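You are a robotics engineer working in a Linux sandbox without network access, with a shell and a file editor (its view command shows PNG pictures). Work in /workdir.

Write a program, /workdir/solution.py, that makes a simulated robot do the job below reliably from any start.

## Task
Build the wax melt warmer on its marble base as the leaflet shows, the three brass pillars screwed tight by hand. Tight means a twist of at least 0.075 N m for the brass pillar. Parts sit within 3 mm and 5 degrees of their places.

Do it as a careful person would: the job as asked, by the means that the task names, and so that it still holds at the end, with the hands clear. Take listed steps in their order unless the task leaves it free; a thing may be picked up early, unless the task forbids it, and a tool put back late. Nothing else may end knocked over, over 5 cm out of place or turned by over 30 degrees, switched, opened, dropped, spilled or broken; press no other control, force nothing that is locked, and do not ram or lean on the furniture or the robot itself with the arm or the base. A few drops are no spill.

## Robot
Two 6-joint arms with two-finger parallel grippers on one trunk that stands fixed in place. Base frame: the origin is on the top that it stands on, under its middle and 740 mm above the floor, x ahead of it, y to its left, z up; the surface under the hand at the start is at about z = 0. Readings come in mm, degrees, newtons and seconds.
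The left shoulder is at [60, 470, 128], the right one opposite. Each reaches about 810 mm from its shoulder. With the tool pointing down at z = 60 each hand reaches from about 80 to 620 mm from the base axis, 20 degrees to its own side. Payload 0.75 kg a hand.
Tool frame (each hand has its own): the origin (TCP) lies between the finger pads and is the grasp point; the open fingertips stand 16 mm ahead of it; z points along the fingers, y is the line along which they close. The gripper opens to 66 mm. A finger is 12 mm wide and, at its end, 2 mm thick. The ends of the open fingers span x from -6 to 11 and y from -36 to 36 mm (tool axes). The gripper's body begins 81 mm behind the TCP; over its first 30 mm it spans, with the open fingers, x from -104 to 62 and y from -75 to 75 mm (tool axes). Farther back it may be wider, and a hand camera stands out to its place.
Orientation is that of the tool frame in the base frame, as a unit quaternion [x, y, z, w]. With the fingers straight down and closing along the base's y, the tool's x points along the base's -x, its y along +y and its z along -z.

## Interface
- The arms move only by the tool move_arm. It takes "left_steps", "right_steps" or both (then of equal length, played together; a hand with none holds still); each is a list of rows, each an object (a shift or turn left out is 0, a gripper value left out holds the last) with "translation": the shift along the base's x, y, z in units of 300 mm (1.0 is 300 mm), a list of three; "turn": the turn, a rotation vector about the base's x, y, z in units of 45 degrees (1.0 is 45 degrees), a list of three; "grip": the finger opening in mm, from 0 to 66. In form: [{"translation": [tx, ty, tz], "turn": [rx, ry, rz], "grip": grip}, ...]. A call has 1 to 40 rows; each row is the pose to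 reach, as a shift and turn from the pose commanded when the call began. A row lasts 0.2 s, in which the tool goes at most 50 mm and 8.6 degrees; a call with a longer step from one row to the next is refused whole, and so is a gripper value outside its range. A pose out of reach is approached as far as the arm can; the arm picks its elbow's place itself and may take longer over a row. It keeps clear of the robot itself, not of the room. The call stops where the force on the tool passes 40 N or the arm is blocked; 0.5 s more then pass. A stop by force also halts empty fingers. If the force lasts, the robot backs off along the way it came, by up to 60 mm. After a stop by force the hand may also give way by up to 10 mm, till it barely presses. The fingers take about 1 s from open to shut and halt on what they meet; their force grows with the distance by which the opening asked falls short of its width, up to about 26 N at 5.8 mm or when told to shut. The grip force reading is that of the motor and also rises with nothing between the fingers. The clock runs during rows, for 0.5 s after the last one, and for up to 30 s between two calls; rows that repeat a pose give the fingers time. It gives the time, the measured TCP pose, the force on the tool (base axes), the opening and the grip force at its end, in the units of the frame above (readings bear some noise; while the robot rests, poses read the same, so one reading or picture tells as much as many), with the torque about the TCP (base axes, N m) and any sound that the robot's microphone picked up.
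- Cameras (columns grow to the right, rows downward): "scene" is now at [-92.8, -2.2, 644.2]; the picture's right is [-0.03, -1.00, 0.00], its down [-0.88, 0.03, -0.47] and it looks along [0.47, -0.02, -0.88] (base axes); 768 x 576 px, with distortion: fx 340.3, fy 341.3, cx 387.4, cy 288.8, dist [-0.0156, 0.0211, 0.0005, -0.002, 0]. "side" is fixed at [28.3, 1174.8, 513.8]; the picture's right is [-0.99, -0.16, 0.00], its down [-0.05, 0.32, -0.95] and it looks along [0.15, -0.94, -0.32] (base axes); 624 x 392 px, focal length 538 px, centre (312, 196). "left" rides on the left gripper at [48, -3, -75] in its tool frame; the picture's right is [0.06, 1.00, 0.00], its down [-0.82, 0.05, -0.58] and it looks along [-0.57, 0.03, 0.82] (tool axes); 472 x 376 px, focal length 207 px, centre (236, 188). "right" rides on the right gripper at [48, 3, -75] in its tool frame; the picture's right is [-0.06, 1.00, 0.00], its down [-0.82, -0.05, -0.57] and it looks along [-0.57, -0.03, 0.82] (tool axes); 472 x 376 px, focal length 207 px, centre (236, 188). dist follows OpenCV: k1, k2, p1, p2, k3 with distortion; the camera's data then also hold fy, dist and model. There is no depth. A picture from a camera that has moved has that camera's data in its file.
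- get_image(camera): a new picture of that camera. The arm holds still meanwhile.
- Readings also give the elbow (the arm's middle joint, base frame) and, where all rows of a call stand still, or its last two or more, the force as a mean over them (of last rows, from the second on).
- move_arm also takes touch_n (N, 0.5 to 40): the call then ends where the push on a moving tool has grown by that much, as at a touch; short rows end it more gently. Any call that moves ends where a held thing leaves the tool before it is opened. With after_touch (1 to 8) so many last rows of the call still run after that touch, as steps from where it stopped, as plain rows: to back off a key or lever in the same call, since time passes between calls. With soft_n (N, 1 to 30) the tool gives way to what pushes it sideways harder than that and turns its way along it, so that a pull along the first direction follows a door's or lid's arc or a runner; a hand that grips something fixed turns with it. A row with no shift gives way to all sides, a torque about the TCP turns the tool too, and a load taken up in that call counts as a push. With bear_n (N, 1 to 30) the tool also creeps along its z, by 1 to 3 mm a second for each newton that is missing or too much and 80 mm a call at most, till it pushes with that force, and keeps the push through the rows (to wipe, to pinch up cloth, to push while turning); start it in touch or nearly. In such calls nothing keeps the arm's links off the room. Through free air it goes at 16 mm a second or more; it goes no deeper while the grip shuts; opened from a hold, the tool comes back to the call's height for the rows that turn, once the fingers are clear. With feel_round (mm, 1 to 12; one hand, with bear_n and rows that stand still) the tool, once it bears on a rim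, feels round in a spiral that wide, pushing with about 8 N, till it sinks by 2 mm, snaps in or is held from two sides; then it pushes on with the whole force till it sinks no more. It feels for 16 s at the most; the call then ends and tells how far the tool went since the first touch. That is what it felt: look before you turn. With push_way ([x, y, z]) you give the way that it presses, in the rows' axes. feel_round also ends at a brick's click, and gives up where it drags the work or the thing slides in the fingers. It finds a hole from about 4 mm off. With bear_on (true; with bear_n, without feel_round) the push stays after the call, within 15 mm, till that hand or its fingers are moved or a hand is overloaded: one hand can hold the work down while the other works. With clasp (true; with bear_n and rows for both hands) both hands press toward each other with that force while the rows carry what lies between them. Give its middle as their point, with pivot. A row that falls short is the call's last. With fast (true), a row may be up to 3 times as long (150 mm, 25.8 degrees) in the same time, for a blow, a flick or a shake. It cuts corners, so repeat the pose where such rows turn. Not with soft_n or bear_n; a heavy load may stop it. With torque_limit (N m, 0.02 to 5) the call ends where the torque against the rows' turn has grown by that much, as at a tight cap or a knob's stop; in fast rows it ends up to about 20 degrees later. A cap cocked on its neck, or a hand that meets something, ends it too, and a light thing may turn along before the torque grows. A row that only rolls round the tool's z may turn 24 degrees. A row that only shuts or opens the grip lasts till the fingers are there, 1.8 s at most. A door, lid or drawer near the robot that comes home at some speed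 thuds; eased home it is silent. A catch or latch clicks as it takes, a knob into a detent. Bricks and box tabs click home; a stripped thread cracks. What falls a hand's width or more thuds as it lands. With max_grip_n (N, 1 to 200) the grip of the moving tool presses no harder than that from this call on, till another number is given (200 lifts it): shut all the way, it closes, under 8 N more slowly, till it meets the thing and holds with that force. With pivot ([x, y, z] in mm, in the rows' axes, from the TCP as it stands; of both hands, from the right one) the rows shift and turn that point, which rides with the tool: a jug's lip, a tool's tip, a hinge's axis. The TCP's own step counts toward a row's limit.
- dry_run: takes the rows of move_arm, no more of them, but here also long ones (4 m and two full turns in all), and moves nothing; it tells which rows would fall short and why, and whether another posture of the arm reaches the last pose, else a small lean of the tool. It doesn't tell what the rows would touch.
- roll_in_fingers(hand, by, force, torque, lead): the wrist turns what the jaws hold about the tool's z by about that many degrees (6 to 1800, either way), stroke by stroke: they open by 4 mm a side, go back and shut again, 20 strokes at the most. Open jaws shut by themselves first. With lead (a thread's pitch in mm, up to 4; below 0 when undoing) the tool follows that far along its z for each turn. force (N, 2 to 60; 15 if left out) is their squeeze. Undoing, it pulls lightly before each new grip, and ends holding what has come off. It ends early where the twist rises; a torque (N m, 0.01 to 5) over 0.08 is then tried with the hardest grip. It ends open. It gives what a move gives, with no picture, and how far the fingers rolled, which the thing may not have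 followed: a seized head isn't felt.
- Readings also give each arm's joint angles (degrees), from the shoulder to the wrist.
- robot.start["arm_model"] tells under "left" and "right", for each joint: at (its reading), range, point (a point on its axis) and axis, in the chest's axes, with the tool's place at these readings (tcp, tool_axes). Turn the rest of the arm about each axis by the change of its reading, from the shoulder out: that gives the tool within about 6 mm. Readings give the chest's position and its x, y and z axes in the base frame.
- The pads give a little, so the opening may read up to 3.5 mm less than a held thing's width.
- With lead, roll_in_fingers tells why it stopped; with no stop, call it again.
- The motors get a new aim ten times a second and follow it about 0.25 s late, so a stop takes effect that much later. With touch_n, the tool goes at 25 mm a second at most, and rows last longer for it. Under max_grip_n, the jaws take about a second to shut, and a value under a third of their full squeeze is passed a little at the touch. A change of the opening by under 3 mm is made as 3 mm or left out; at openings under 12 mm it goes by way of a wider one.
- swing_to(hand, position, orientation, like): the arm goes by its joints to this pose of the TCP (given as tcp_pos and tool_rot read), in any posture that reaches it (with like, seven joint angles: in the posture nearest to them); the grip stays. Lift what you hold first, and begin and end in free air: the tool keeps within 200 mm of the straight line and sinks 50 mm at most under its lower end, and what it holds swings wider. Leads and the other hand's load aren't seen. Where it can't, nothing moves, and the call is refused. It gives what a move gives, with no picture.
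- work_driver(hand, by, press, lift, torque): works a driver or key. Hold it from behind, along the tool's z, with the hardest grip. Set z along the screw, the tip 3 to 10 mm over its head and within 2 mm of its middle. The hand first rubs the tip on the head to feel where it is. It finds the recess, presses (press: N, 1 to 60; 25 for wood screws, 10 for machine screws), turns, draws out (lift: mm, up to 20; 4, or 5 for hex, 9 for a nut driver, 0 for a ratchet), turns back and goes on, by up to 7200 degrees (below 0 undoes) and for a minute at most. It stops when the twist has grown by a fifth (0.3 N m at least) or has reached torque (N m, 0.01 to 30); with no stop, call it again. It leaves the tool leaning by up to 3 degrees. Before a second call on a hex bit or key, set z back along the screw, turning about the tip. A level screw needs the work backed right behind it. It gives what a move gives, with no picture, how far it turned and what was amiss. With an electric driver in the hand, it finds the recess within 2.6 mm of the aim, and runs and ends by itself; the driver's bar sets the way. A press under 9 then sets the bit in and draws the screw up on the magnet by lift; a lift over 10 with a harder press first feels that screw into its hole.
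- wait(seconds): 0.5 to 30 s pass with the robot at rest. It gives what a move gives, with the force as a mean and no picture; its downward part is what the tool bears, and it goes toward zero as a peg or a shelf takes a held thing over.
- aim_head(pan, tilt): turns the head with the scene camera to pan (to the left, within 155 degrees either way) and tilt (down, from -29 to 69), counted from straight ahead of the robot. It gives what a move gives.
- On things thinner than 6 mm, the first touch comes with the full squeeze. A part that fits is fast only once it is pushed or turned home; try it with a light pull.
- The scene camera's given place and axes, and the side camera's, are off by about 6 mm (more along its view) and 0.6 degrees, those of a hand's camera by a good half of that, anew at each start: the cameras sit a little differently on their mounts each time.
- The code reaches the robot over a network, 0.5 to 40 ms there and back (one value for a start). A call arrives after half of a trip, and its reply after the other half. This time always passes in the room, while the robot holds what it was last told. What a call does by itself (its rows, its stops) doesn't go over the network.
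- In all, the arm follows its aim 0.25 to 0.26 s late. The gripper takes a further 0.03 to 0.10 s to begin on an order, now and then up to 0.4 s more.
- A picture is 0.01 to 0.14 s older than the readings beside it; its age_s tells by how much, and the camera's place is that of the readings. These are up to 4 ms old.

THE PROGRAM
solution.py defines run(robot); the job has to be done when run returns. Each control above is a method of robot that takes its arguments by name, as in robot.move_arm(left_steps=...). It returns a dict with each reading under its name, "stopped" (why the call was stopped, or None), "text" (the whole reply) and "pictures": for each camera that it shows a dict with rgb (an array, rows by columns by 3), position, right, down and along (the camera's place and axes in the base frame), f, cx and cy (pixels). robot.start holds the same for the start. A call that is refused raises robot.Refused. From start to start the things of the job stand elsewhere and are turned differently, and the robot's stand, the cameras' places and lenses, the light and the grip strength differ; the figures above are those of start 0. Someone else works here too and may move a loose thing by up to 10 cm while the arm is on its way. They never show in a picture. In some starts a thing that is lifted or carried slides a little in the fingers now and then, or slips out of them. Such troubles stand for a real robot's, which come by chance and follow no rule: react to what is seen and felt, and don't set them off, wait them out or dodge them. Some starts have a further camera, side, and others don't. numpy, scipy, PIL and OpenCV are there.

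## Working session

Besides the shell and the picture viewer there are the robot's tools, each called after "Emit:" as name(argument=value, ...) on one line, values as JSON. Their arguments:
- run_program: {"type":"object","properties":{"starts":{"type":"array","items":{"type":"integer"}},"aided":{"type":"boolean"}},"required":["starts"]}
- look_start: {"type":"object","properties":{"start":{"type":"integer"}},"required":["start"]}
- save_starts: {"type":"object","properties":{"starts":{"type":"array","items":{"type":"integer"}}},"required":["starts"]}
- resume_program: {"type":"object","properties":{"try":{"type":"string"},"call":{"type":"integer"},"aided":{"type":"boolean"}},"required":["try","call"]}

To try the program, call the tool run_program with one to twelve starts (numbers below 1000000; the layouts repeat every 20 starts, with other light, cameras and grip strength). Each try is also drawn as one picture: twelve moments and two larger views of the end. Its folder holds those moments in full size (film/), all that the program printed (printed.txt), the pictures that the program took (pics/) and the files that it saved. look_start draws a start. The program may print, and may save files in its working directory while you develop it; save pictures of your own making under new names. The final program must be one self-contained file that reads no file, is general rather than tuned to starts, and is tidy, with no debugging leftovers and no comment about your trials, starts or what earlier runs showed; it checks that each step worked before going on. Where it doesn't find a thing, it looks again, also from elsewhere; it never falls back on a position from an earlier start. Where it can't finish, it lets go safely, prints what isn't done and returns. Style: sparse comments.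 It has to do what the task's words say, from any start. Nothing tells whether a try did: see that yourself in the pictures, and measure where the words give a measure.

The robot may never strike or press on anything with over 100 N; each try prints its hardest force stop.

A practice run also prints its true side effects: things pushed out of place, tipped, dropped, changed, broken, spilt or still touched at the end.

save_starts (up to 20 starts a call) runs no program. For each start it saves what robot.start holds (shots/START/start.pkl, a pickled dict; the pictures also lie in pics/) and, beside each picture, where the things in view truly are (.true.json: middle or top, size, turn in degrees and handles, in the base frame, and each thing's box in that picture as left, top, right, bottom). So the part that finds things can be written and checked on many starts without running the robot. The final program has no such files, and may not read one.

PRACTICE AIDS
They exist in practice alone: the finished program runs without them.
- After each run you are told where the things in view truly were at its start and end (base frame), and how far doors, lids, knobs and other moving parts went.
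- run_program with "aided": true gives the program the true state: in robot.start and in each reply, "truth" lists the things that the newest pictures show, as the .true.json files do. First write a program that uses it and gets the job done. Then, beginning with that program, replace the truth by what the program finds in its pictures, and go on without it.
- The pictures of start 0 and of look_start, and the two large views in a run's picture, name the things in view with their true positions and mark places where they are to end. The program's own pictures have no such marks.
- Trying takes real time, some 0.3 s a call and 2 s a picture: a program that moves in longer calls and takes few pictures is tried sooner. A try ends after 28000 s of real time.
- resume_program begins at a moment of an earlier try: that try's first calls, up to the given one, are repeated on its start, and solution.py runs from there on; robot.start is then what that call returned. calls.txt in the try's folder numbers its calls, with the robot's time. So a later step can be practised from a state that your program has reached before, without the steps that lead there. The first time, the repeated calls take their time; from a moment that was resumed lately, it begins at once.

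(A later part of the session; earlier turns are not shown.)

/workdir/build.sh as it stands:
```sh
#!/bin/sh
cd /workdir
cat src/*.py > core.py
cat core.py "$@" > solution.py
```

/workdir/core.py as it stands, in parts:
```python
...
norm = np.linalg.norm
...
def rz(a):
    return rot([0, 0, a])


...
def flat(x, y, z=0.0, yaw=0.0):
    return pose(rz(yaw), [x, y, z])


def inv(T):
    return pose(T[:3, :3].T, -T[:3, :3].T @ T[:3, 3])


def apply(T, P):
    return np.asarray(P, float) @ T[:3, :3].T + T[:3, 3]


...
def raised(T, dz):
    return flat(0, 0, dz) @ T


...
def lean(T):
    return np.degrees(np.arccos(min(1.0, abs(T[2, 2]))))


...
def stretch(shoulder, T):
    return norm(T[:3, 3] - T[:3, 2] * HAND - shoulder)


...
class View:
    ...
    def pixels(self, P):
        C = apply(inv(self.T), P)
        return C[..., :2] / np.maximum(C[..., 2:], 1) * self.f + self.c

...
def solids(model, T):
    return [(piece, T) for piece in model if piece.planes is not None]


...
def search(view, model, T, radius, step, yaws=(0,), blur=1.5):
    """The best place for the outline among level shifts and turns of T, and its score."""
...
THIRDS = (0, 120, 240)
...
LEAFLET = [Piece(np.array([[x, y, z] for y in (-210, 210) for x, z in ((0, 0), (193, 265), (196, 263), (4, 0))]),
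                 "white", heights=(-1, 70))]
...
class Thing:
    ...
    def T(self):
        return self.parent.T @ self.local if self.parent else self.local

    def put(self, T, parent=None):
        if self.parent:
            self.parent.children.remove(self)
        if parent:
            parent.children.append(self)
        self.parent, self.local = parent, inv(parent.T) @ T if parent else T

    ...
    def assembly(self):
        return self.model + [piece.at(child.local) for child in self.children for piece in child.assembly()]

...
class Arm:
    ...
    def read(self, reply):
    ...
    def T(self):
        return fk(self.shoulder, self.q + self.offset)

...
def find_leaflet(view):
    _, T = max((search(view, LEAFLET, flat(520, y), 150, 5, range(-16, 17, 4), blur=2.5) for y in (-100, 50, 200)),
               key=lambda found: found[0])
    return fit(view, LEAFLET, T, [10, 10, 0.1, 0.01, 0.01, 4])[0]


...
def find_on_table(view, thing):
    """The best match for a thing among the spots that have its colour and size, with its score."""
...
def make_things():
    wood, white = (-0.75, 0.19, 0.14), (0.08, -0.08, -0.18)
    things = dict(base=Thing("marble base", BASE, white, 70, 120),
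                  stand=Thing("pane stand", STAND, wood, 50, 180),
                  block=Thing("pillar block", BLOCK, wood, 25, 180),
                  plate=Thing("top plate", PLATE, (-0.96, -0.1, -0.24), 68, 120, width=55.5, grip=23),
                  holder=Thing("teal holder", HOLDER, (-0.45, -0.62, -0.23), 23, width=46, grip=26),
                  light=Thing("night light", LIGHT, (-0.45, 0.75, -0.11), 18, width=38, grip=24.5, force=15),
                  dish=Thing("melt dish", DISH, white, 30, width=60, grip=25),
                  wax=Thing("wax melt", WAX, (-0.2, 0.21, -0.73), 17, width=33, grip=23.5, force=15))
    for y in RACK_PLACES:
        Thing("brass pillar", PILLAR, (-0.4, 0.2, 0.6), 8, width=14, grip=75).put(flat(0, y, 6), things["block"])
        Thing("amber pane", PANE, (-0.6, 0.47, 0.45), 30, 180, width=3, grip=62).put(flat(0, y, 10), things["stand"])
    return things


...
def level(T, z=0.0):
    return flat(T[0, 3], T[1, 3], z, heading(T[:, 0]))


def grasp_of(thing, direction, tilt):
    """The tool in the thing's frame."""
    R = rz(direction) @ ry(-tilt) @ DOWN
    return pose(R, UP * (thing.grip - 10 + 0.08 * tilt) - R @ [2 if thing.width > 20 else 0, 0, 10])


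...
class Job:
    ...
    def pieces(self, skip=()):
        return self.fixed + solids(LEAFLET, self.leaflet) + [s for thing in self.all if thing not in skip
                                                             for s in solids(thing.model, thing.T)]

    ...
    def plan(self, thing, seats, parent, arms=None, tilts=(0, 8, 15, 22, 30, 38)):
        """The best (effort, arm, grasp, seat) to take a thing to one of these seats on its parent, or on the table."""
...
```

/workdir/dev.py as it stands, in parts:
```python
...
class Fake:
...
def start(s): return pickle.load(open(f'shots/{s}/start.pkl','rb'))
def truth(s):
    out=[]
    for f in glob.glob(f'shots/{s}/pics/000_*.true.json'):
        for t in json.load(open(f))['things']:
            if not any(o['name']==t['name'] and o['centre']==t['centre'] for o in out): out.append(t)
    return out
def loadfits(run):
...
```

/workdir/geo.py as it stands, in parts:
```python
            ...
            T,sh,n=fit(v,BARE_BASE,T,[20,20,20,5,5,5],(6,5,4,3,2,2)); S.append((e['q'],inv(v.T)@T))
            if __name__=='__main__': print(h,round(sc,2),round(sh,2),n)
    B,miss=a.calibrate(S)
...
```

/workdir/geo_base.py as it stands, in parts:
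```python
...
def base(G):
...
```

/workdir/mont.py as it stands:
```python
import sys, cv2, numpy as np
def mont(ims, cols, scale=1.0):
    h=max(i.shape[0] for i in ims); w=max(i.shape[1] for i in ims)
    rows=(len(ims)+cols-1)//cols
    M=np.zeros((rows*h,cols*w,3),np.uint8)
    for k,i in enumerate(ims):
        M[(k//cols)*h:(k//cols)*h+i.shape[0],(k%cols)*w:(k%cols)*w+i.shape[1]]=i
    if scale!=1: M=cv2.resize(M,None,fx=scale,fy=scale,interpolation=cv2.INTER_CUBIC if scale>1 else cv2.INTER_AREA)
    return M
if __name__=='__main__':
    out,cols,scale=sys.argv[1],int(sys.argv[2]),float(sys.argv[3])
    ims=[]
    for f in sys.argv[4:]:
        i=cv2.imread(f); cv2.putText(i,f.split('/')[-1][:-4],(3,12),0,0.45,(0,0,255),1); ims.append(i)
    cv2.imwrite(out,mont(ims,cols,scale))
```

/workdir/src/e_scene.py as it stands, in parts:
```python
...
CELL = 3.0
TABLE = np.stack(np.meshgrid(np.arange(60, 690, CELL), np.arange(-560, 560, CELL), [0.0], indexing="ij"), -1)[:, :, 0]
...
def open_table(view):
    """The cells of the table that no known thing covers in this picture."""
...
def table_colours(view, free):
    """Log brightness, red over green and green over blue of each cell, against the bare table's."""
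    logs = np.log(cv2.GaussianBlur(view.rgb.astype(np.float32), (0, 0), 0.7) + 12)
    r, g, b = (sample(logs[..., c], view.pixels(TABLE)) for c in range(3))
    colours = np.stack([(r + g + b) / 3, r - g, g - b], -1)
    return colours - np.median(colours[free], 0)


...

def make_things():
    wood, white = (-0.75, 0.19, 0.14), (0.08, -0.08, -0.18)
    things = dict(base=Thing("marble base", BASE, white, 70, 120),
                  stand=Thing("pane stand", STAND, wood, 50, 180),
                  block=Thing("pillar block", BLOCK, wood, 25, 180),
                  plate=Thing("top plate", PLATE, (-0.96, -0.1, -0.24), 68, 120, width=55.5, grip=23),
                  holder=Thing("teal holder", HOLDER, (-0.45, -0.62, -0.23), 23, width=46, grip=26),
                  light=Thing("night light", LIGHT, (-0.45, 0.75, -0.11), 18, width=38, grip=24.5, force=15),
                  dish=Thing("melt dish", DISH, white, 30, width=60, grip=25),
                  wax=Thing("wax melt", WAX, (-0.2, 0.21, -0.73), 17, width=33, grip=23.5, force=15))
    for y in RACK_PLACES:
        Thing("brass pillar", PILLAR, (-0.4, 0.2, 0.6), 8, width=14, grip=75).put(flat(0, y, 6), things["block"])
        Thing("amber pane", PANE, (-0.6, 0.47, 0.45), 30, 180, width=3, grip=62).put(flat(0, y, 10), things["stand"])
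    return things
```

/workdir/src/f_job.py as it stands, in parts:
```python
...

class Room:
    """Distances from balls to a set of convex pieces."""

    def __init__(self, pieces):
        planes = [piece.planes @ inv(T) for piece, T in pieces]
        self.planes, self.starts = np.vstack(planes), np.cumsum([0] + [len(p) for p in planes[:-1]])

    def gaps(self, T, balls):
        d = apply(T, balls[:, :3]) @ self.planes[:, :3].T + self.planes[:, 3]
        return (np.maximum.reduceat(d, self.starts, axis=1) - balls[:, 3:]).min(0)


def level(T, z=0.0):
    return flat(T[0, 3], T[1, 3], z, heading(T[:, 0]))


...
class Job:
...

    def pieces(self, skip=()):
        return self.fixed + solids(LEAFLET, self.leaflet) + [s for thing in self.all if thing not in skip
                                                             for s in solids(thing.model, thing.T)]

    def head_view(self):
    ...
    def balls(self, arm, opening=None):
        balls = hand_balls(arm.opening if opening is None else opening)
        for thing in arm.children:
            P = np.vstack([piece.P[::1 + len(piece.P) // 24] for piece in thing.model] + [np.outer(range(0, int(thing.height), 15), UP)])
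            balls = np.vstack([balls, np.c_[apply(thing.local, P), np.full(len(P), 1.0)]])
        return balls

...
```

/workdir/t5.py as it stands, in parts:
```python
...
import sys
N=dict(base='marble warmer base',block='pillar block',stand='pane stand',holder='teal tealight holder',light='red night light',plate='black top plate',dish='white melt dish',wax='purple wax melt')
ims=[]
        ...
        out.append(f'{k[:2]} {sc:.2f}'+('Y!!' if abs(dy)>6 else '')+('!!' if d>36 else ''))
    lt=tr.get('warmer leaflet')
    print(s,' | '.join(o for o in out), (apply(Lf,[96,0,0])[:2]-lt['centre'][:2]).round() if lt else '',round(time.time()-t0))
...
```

```bash
cd /workdir && ./build.sh /dev/null && python - <<'EOF'
from dev import *
for t in truth(1): print({k:v for k,v in t.items() if k not in ('box',)})
EOF
cat > t8.py <<'EOF'
from dev import *
import sys
NAMES={'marble warmer base':'base','pane stand':'stand','pillar block':'block','black top plate':'plate','teal tealight holder':'holder','red night light':'light','white melt dish':'dish','purple wax melt':'wax'}
def truejob(s):
    J=Job(Fake(start(s)))
    for t in truth(s):
        n=NAMES.get(t['name'])
        if n: J.things[n].put(flat(t['centre'][0]+3,t['centre'][1],0,t['yaw']+90))
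        if t['name']=='warmer leaflet': J.leaflet=flat(*t['centre'][:2],0,t['yaw']+90)@flat(-98,0)
    return J
def turns(seat,step=15): return [seat@flat(0,0,0,a) for a in range(0,360,step)]
def f(r): return '%s%2.0f(%.0f)'%(r[1].side[0],lean(r[2]),r[0]) if r[1] else '---'
if __name__=='__main__':
  for s in range(20):
    J=truejob(s); T=J.things; out=[]; t0=time.time()
    for n,par,z in (('holder','base',18),('light','holder',19)):
        out.append(n[0]+':'+f(J.plan(T[n],turns(flat(0,0,z)),T[par]))); T[n].put(T[par].T@flat(0,0,z),T[par])
    out.append('| P')
    for a in THIRDS:
        S=flat(*rz(a)[:2,0]*56,21)
        r=min(((J.plan(p,turns(S),J.base),p) for p in T['block'].children),key=lambda r:r[0][0])
        d=min(norm(apply(J.base.T@S,[0,0,0])[:2]-arm.shoulder[:2]) for arm in J.arms)
        out.append(f(r[0])+'/%.0f'%d); r[1].put(J.base.T@raised(S,-3),J.base)
    out.append('| G')
    for a in THIRDS:
        S=flat(*rz(a+60)[:2,0]*39,20,a+150)
        r=min(((J.plan(p,turns(S,180),J.base),p) for p in T['stand'].children),key=lambda r:r[0][0])
        out.append(f(r[0])); r[1].put(J.base.T@S,J.base)
    out.append('|')
    for n,par,z,st in (('plate','base',113,120),('dish','plate',10.5,15),('wax','dish',9.5,15)):
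        out.append(n[0]+':'+f(J.plan(T[n],turns(flat(0,0,z),st),T[par]))); T[n].put(T[par].T@flat(0,0,z),T[par])
    print('%2d'%s,' '.join(out),'%.0fs'%(time.time()-t0))
EOF
python t8.py
```

```text
{'name': 'marble warmer base', 'centre': [342.0, 120.0, 15.0], 'size': [140.0, 140.0, 30.0], 'yaw': -88.0, 'tilt': 0, 'foot_top_z': [0.0, 30.0]}
{'name': 'teal tealight holder', 'centre': [336.0, 390.0, 13.0], 'size': [46.0, 46.0, 26.0], 'yaw': -98.0, 'tilt': 0, 'foot_top_z': [0.0, 26.0]}
{'name': 'red night light', 'centre': [228.0, 211.0, 11.0], 'size': [38.0, 38.0, 21.0], 'yaw': 175.0, 'tilt': 0, 'foot_top_z': [0.0, 21.0]}
{'name': 'amber pane', 'centre': [306.0, 280.0, 48.0], 'size': [68.0, 3.0, 76.0], 'yaw': -95.0, 'tilt': 0, 'foot_top_z': [10.0, 86.0]}
{'name': 'amber pane', 'centre': [356.0, 275.0, 48.0], 'size': [68.0, 3.0, 76.0], 'yaw': -95.0, 'tilt': 0, 'foot_top_z': [10.0, 86.0]}
{'name': 'amber pane', 'centre': [406.0, 271.0, 48.0], 'size': [68.0, 3.0, 76.0], 'yaw': -95.0, 'tilt': 0, 'foot_top_z': [10.0, 86.0]}
{'name': 'black top plate', 'centre': [402.0, -145.0, 9.0], 'size': [135.0, 136.0, 17.0], 'yaw': 56.0, 'tilt': 0, 'foot_top_z': [0.0, 17.0]}
{'name': 'white melt dish', 'centre': [484.0, 114.0, 11.0], 'size': [60.0, 60.0, 22.0], 'yaw': 124.0, 'tilt': 0, 'foot_top_z': [0.0, 23.0]}
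{'name': 'purple wax melt', 'centre': [489.0, 210.0, 10.0], 'size': [33.0, 33.0, 20.0], 'yaw': -167.0, 'tilt': 0, 'foot_top_z': [0.0, 20.0]}
{'name': 'brass pillar', 'centre': [376.0, 8.0, 59.0], 'size': [14.0, 14.0, 105.0], 'yaw': -98.0, 'tilt': 0, 'foot_top_z': [6.0, 111.0]}
{'name': 'brass pillar', 'centre': [425.0, 1.0, 59.0], 'size': [14.0, 14.0, 105.0], 'yaw': -98.0, 'tilt': 0, 'foot_top_z': [6.0, 111.0]}
{'name': 'brass pillar', 'centre': [475.0, -6.0, 59.0], 'size': [14.0, 14.0, 105.0], 'yaw': -98.0, 'tilt': 0, 'foot_top_z': [6.0, 111.0]}
{'name': 'pillar block', 'centre': [425.0, 1.0, 11.0], 'size': [42.0, 150.0, 22.0], 'yaw': -98.0, 'tilt': 0, 'foot_top_z': [0.0, 22.0]}
{'name': 'pane stand', 'centre': [356.0, 275.0, 12.0], 'size': [90.0, 150.0, 24.0], 'yaw': -95.0, 'tilt': 0, 'foot_top_z': [0.0, 24.0]}
{'name': 'medium mould tube', 'centre': [373.0, -280.0, 40.0], 'size': [43.0, 43.0, 80.0], 'yaw': -90.0, 'tilt': 0, 'foot_top_z': [0.0, 80.0]}
{'name': 'wide mould tube', 'centre': [278.0, -280.0, 31.0], 'size': [50.0, 50.0, 62.0], 'yaw': -90.0, 'tilt': 0, 'foot_top_z': [0.0, 62.0]}
 0 h:l 0(1) l:r 0(0) | P r 0(1)/534 r 0(2)/498 r 0(0)/458 | G l 0(6) l 0(7) --- | p:r 0(1) d:r 0(0) w:l15(43) 1sTraceback (most recent call last):
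  File "/workdir/t8.py", line 17, in <module>
    out.append(n[0]+':'+f(J.plan(T[n],turns(flat(0,0,z)),T[par]))); T[n].put(T[par].T@flat(0,0,z),T[par])
                          ~~~~~~^^^^^^^^^^^^^^^^^^^^^^^^^^^^^^^^
  File "/workdir/core.py", line 812, in plan
    rooms = [Room(self.pieces([thing, below])) for below in (thing.parent, parent)]
             ~~~~^^^^^^^^^^^^^^^^^^^^^^^^^^^^^
  File "/workdir/core.py", line 648, in __init__
    planes = [piece.planes @ inv(T) for piece, T in pieces]
                             ~~~^^^
  File "/workdir/core.py", line 49, in inv
    return pose(T[:3, :3].T, -T[:3, :3].T @ T[:3, 3])
                ~^^^^^^^^
TypeError: 'NoneType' object is not subscriptable
```

```bash
cd /workdir && python - <<'EOF'
s=open('t8.py').read()
s=s.replace("    return J\n","    if J.leaflet is None: J.leaflet=find_leaflet(View(start(s)['pictures']['scene']))\n    for n,t in J.things.items():\n        if not t.T[:3,3].any(): print('missing',n)\n    return J\n")
open('t8.py','w').write(s)
EOF
python t8.py
```

```text
 0 h:l 0(1) l:r 0(0) | P r 0(1)/534 r 0(2)/498 r 0(0)/458 | G l 0(6) l 0(7) --- | p:r 0(1) d:r 0(0) w:l15(43) 1s
 1 h:l 0(3) l:l 0(0) | P l 0(3)/487 l 8(11)/396 r 8(13)/476 | G l 0(4) l 0(5) l 0(10) | p:r30(35) d:l 0(19) w:l15(42) 1s
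missing block
 2 h:l 8(12) l:l15(16) | P ---/469 ---/564 ---/506 | G r 0(7) l 8(15) l15(30) | p:r 0(1) d:r 0(0) w:l22(43) 1s
 3 h:l 0(0) l:l 0(1) | P l15(15)/480 r 0(1)/537 r15(15)/577 | G l 0(6) l 0(9) l 0(7) | p:r15(20) d:r15(18) w:l15(62) 1s
 4 h:l 0(0) l:l 0(2) | P l15(15)/552 l22(25)/458 r15(15)/529 | G l 0(4) l 0(6) l 0(10) | p:r30(37) d:l 0(0) w:l22(43) 1s
 5 h:l 0(0) l:l 0(1) | P r 8(8)/517 r 8(9)/435 r 0(1)/494 | G l 0(6) l 0(6) l 0(19) | p:r 0(5) d:r 8(9) w:l15(43) 1s
 6 h:l 0(1) l:l 0(1) | P l 0(1)/478 l 0(0)/391 l 8(8)/478 | G l 0(3) l 0(4) l 0(7) | p:l15(20) d:r30(35) w:l22(43) 1s
 7 h:l 0(0) l:l 0(4) | P r 0(0)/541 r22(23)/544 r 8(9)/497 | G l 8(15) l 0(7) l 0(4) | p:l 0(4) d:r15(15) w:l15(42) 1s
 8 h:l 0(3) l:l 0(9) | P l 0(1)/495 l 8(9)/402 r 0(0)/477 | G l 0(4) l 0(6) l 0(9) | p:r15(20) d:r15(18) w:l22(43) 1s
 9 h:l 0(1) l:l 0(0) | P l 8(11)/551 r15(16)/479 r 0(0)/538 | G l 0(6) l 0(5) l 0(11) | p:r15(18) d:r15(16) w:l15(42) 1s
10 h:l 0(0) l:l 0(0) | P l 0(1)/504 l 8(11)/419 r 0(1)/507 | G l 0(7) l 0(7) l 0(10) | p:r15(20) d:r15(16) w:l22(43) 1s
11 h:l 0(1) l:l 0(0) | P r22(26)/591 r15(19)/507 r 0(0)/553 | G l 0(5) l 0(5) --- | p:l15(16) d:r22(25) w:l15(42) 1s
12 h:l 0(0) l:l 0(1) | P l15(16)/547 r22(26)/460 r 8(8)/545 | G l 0(5) l 0(5) l 0(9) | p:r22(26) d:r22(33) w:l15(42) 1s
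missing block
13 h:l 0(3) l:l 0(2) | P ---/457 ---/554 ---/513 | G r15(37) l 0(7) l 0(7) | p:r 0(2) d:r 0(0) w:l15(42) 1s
missing block
14 h:l 0(0) l:l 0(0) | P ---/550 ---/499 ---/464 | G l 0(5) l 0(5) --- | p:r 0(3) d:l30(41) w:l15(43) 1s
missing block
15 h:l15(16) l:r 0(2) | P ---/541 ---/518 ---/446 | G l15(31) l15(30) --- | p:r 0(2) d:r 0(0) w:l30(43) 1s
16 h:l 0(0) l:l 0(0) | P l 0(1)/453 l 8(9)/488 l15(18)/548 | G l 0(6) l 0(6) l 0(4) | p:l30(34) d:r30(32) w:l15(47) 1s
17 h:l 0(0) l:l 0(1) | P l 0(1)/516 l 8(12)/436 r 0(0)/515 | G l 0(7) l 0(7) l 0(10) | p:r 8(11) d:r 8(10) w:l22(43) 1s
18 h:l 0(3) l:l 0(3) | P l15(17)/616 l22(25)/520 r 0(1)/556 | G l 0(5) l 0(5) --- | p:r22(26) d:r22(23) w:l15(42) 1s
19 h:l 0(0) l:l 0(1) | P l 0(1)/523 l 8(9)/427 r 8(9)/495 | G l 0(4) l 0(6) l 8(26) | p:r22(25) d:r22(24) w:l15(42) 1s
```

```bash
cd /workdir && python - <<'EOF'
s=open('t8.py').read()
s=s.replace("        if not t.T[:3,3].any(): print('missing',n)\n","""        if not t.T[:3,3].any():
            P=[x for x in truth(s) if x['name']=='brass pillar']
            v=View(start(s)['pictures']['scene']); v.solids=J.fixed; sc,T=find_on_table(v,t); t.put(level(T))
""")
open('t8.py','w').write(s)
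EOF
cat > t9.py <<'EOF'
from t8 import *
for s in (0,2,7,11,13,14,15,18):
    J=truejob(s); out=[]
    for a in THIRDS:
        S=J.base.T@flat(*rz(a+60)[:2,0]*39,20+12,a+150); p=J.things['stand'].children[0]
        o=[]
        for arm in J.arms:
            o.append('%s %s'%(arm.side[0],[int(min(stretch(arm.shoulder,S@grasp_of(p,d,t)) for d in (0,180))) for t in (0,15,30,38)]))
        out.append(' '.join(o))
    print(s,' | '.join(out),J.things['block'].T[:2,3],J.things['stand'].T[:2,3])
EOF
python t9.py
```

```text
0 l [564, 513, 463, 437] r [575, 567, 560, 557] | l [555, 511, 468, 446] r [527, 476, 424, 397] | l [614, 609, 605, 604] r [515, 473, 432, 412] [ 339. -159.] [353. 157.]
2 l [663, 636, 612, 600] r [544, 492, 439, 412] | l [597, 572, 548, 537] r [567, 537, 508, 494] | l [633, 579, 526, 498] r [503, 483, 465, 457] [ 318.19 -168.27] [287.  99.]
7 l [599, 573, 549, 538] r [613, 561, 508, 481] | l [535, 509, 486, 475] r [635, 604, 574, 560] | l [570, 517, 463, 436] r [571, 552, 534, 526] [ 438. -132.] [321. 224.]
11 l [567, 521, 475, 452] r [665, 652, 640, 635] | l [571, 522, 473, 448] r [602, 564, 527, 508] | l [624, 623, 622, 622] r [621, 568, 515, 488] [ 419. -141.] [312. 206.]
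13 l [626, 603, 583, 573] r [531, 478, 424, 396] | l [561, 532, 504, 491] r [566, 545, 526, 517] | l [592, 539, 484, 457] r [502, 472, 443, 429] [ 356.45 -177.24] [327. 112.]
14 l [560, 513, 467, 444] r [583, 584, 585, 586] | l [562, 514, 466, 441] r [528, 481, 433, 409] | l [616, 615, 616, 616] r [528, 481, 433, 409] [ 226.79 -150.98] [334. 136.]
15 l [621, 578, 535, 513] r [562, 551, 541, 537] | l [630, 579, 529, 503] r [501, 462, 424, 405] | l [681, 675, 670, 668] r [518, 466, 413, 385] [ 436.51 -210.65] [296. 117.]
18 l [590, 537, 483, 455] r [671, 666, 663, 662] | l [566, 532, 498, 482] r [619, 569, 519, 493] | l [630, 613, 598, 591] r [612, 567, 523, 501] [371. -98.] [327. 209.]
```

```bash
cd /workdir && ls runs/013_start0/pics/*.png | head -30 | xargs -n1 basename | tr '\n' ' '; cat > v1.py <<'EOF'
from dev import *
F=loadfits('013')
print([(i,f['who'],f['name'][:6]) for i,f in enumerate(F)])
f=F[9]; v=f['view']; T=f['T']
ims=[]
for i in (9,7,4):
    f=F[i]; v=f['view']; T=f['T']
    for z in (30,):
        g=np.arange(-72,72,0.22); X,Y=np.meshgrid(g,-g)
        uv=v.pixels(apply(T,np.stack([X,Y,X*0+z],-1))).astype(np.float32)
        im=cv2.remap(v.rgb[...,::-1],uv[...,0],uv[...,1],cv2.INTER_CUBIC)
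        ims.append(im)
cv2.imwrite('v/a.png',mont(ims[:2],2,1))
EOF
python v1.py
```

```text
000_left.png 000_right.png 000_scene.png 000_side.png 006_scene.png 009_left.png 011_left.png 015_left.png 018_left.png 020_left.png 024_right.png 027_right.png 031_right.png 034_right.png 036_right.png 039_right.png 044_right.png 046_right.png 049_right.png 051_right.png 061_right.png 064_right.png 074_right.png 084_right.png 094_right.png 103_right.png 113_right.png [(0, 'sight', 'marble'), (1, 'sight', 'marble'), (2, 'sight', 'marble'), (3, 'sight', 'marble'), (4, 'sight', 'marble'), (5, 'sight', 'marble'), (6, 'sight', 'marble'), (7, 'sight', 'marble'), (8, 'sight', 'marble'), (9, 'sight', 'marble'), (10, 'sight', 'pillar'), (11, 'in_hand', 'brass '), (12, 'in_hand', 'brass '), (13, 'in_hand', 'brass '), (14, 'sight', 'marble'), (15, 'in_hand', 'brass '), (16, 'sight', 'marble')]
```

View /workdir/v/a.png

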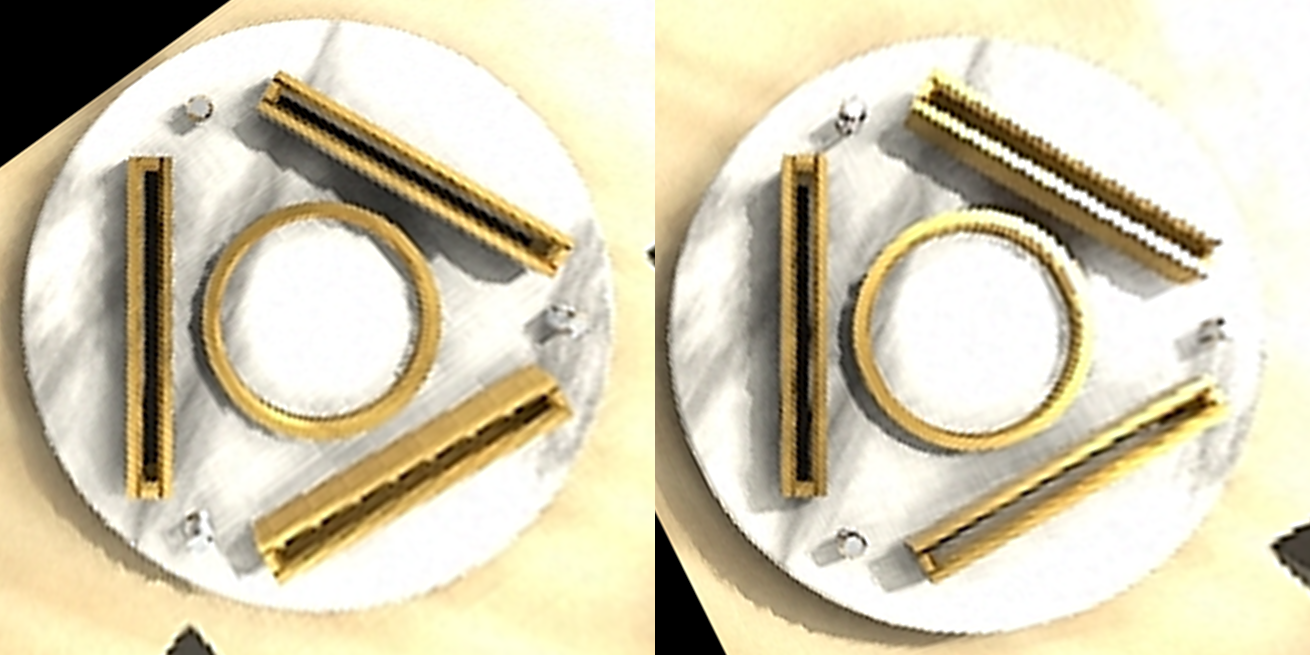

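```bash
cd /workdir && cat >> src/e_scene.py <<'EOF'
EOF
python - <<'EOF'
s=open('/workdir/src/e_scene.py').read()
s=s.replace('''def make_things():''','''def find_clutter(view):
    """The distance from each cell of the table to the nearest thing that is not known."""
    free = open_table(view)
    colours = table_colours(view, free)
    odd = free & ((norm(colours[..., 1:], axis=-1) > 0.1) | (colours[..., 0] < -0.7))
    odd = cv2.morphologyEx(odd.astype(np.uint8), cv2.MORPH_OPEN, np.ones((5, 5)))
    return cv2.distanceTransform(1 - odd, cv2.DIST_L2, 3) * CELL


def make_things():''')
open('/workdir/src/e_scene.py','w').write(s)
EOF
./build.sh /dev/null; cat > t10.py <<'EOF'
from t8 import *
ims=[]
for s in (0,1,4,7,12,16):
    J=truejob(s); v=View(start(s)['pictures']['scene'])
    for t in J.things.values():
        v.solids=J.fixed; t.put(level(search(v,t.assembly(),t.T,24,2)[1]))
    v.solids=J.pieces(); D=find_clutter(v)
    uv=v.pixels(TABLE).astype(np.float32); im=cv2.remap(v.rgb[...,::-1],uv[...,0],uv[...,1],cv2.INTER_LINEAR)
    im2=im.copy(); im2[D==0]=(255,0,255); im2[~open_table(v)]//=2
    ims+=[im[::-1,::-1].copy(),im2[::-1,::-1].copy()]
cv2.imwrite('v/a.png',mont(ims,4,1))
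EOF
python t10.py
```

```text
(no output)
```

View /workdir/v/a.png

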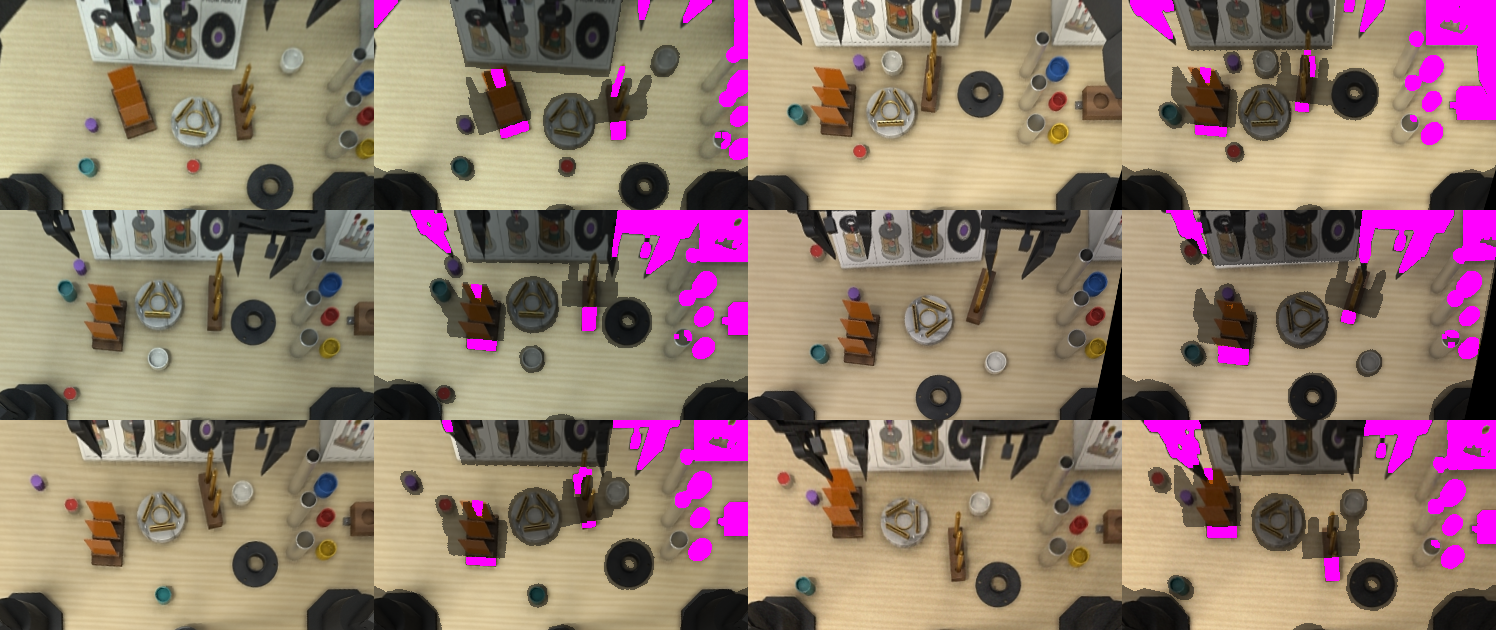

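```bash
cd /workdir && python - <<'EOF'
s=open('/workdir/src/e_scene.py').read()
i=s.index('def find_clutter'); j=s.index('def make_things')
open('/workdir/src/e_scene.py','w').write(s[:i]+s[j:])
s=open('t8.py').read()
s=s.replace("t['yaw']+90))\n        if t['name']=='warmer","t['yaw']+(0 if n in('stand','block') else 90)))\n        if t['name']=='warmer")
open('t8.py','w').write(s)
s=open('src/f_job.py').read()
i=s.index('class Room'); j=s.index('def level')
s=s[:i]+'''class Room:
    """Distances from balls to groups of convex pieces."""

    def __init__(self, groups):
        planes = [piece.planes @ inv(T) for group in groups for piece, T in group]
        self.planes = np.vstack(planes)
        self.pieces, self.groups = (np.cumsum([0] + [len(p) for p in parts[:-1]]) for parts in (planes, groups))

    def gaps(self, T, balls):
        d = apply(T, balls[:, :3]) @ self.planes[:, :3].T + self.planes[:, 3]
        return np.minimum.reduceat((np.maximum.reduceat(d, self.pieces, axis=1) - balls[:, 3:]).min(0), self.groups)


'''+s[j:]
s=s.replace('''    def pieces(self, skip=()):
        return self.fixed + solids(LEAFLET, self.leaflet) + [s for thing in self.all if thing not in skip
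                                                             for s in solids(thing.model, thing.T)]
''','''    def groups(self, skip=()):
        return [self.fixed, solids(LEAFLET, self.leaflet)] + [solids(t.model, t.T) for t in self.all if t not in skip]

    def pieces(self, skip=()):
        return sum(self.groups(skip), [])
''').replace("Room(self.pieces(","Room(self.groups(")
open('src/f_job.py','w').write(s)
EOF
./build.sh /dev/null; python t8.py
```

```text
 0 h:l 0(1) l:r 0(0) | P r 0(1)/534 r 0(1)/498 r 0(0)/458 | G l 0(4) l 0(5) --- | p:r 0(1) d:r 0(0) w:l 8(12) 1s
 1 h:l 0(2) l:l 0(1) | P l 0(2)/487 l 8(11)/396 r15(18)/476 | G l 0(6) l 0(7) l 0(9) | p:r30(35) d:l 0(17) w:l 0(5) 1s
 2 h:l 8(12) l:l15(16) | P r 0(2)/469 r 0(4)/564 r 0(1)/506 | G r15(26) l 8(15) l15(28) | p:r 0(1) d:r 0(0) w:l22(25) 1s
 3 h:l 0(0) l:l 0(1) | P l22(23)/480 r 0(1)/537 r15(16)/577 | G l 0(6) l 0(9) l 0(4) | p:r15(20) d:r15(18) w:l 0(7) 1s
 4 h:l 0(0) l:l 0(2) | P l15(18)/552 l22(25)/458 r15(15)/529 | G l 0(5) l 0(7) l 0(9) | p:r30(37) d:l 0(0) w:l 0(6) 1s
 5 h:l 0(0) l:l 0(1) | P r 8(9)/517 r 8(9)/435 r 0(0)/494 | G l 0(4) l 0(4) l 0(8) | p:r 0(5) d:r 8(8) w:l 0(5) 1s
 6 h:l 0(1) l:l 0(1) | P l 0(3)/478 l 0(0)/391 l 0(2)/478 | G l 0(7) l 0(7) l 0(10) | p:l15(20) d:r30(35) w:l 0(5) 1s
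 7 h:l 0(1) l:l 0(4) | P r 0(2)/541 r22(22)/544 r 8(9)/497 | G l 8(16) l 0(8) l 0(5) | p:l 0(4) d:r15(15) w:l 0(9) 1s
 8 h:l 0(3) l:l 0(8) | P l 0(3)/495 l 8(10)/402 r 0(0)/477 | G l 0(4) l 0(6) l 0(8) | p:r15(20) d:r15(18) w:l 0(5) 1s
 9 h:l 0(1) l:l 0(0) | P l15(16)/551 r15(16)/479 r 0(0)/538 | G l 0(6) l 0(5) l 0(11) | p:r15(18) d:r15(16) w:l 0(6) 1s
10 h:l 0(0) l:l 0(0) | P l 8(10)/504 l 8(13)/419 r 0(1)/507 | G l 0(3) l 0(4) l 0(7) | p:r15(18) d:r15(16) w:l 0(5) 1s
11 h:l 0(1) l:l 0(0) | P r22(25)/591 r15(19)/507 r 0(0)/553 | G l 0(6) l 0(6) --- | p:l15(16) d:r22(22) w:l 8(13) 1s
12 h:l 0(0) l:l 0(1) | P l22(24)/547 r22(26)/460 r 8(8)/545 | G l 0(5) l 0(6) l 0(9) | p:r22(26) d:r22(25) w:l 0(5) 1s
13 h:l 0(2) l:l 0(2) | P r 0(1)/457 r 0(1)/554 r 0(1)/513 | G r15(28) l 0(7) l 0(7) | p:r 0(2) d:r 0(0) w:l 8(15) 1s
14 h:l 0(0) l:l 0(0) | P r 0(1)/550 r 0(2)/499 r 0(0)/464 | G l 0(6) l 0(6) --- | p:r 0(3) d:l30(40) w:l 8(13) 1s
15 h:l15(16) l:r 0(2) | P r 0(0)/541 r 0(1)/518 r 0(0)/446 | G l15(30) l15(29) r22(52) | p:r 0(2) d:r 0(0) w:l22(27) 1s
16 h:l 0(0) l:l 0(0) | P l 0(4)/453 l 8(10)/488 l 8(10)/548 | G l 0(8) l 0(7) l 0(6) | p:l30(34) d:r30(32) w:l 0(6) 2s
17 h:l 0(0) l:l 0(1) | P l 8(12)/516 r 8(13)/436 r 0(0)/515 | G l 0(4) l 0(3) l 0(7) | p:r 8(11) d:r 8(10) w:l 0(6) 1s
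18 h:l 0(2) l:l 0(3) | P l15(20)/616 l22(25)/520 r 0(0)/556 | G l 0(7) l 0(8) --- | p:r22(26) d:r22(23) w:l 8(16) 1s
19 h:l 0(0) l:l 0(1) | P l 0(6)/523 l 8(10)/427 r 8(9)/495 | G l 0(4) l 0(6) l 0(8) | p:r22(25) d:r22(24) w:l 0(5) 1s
```

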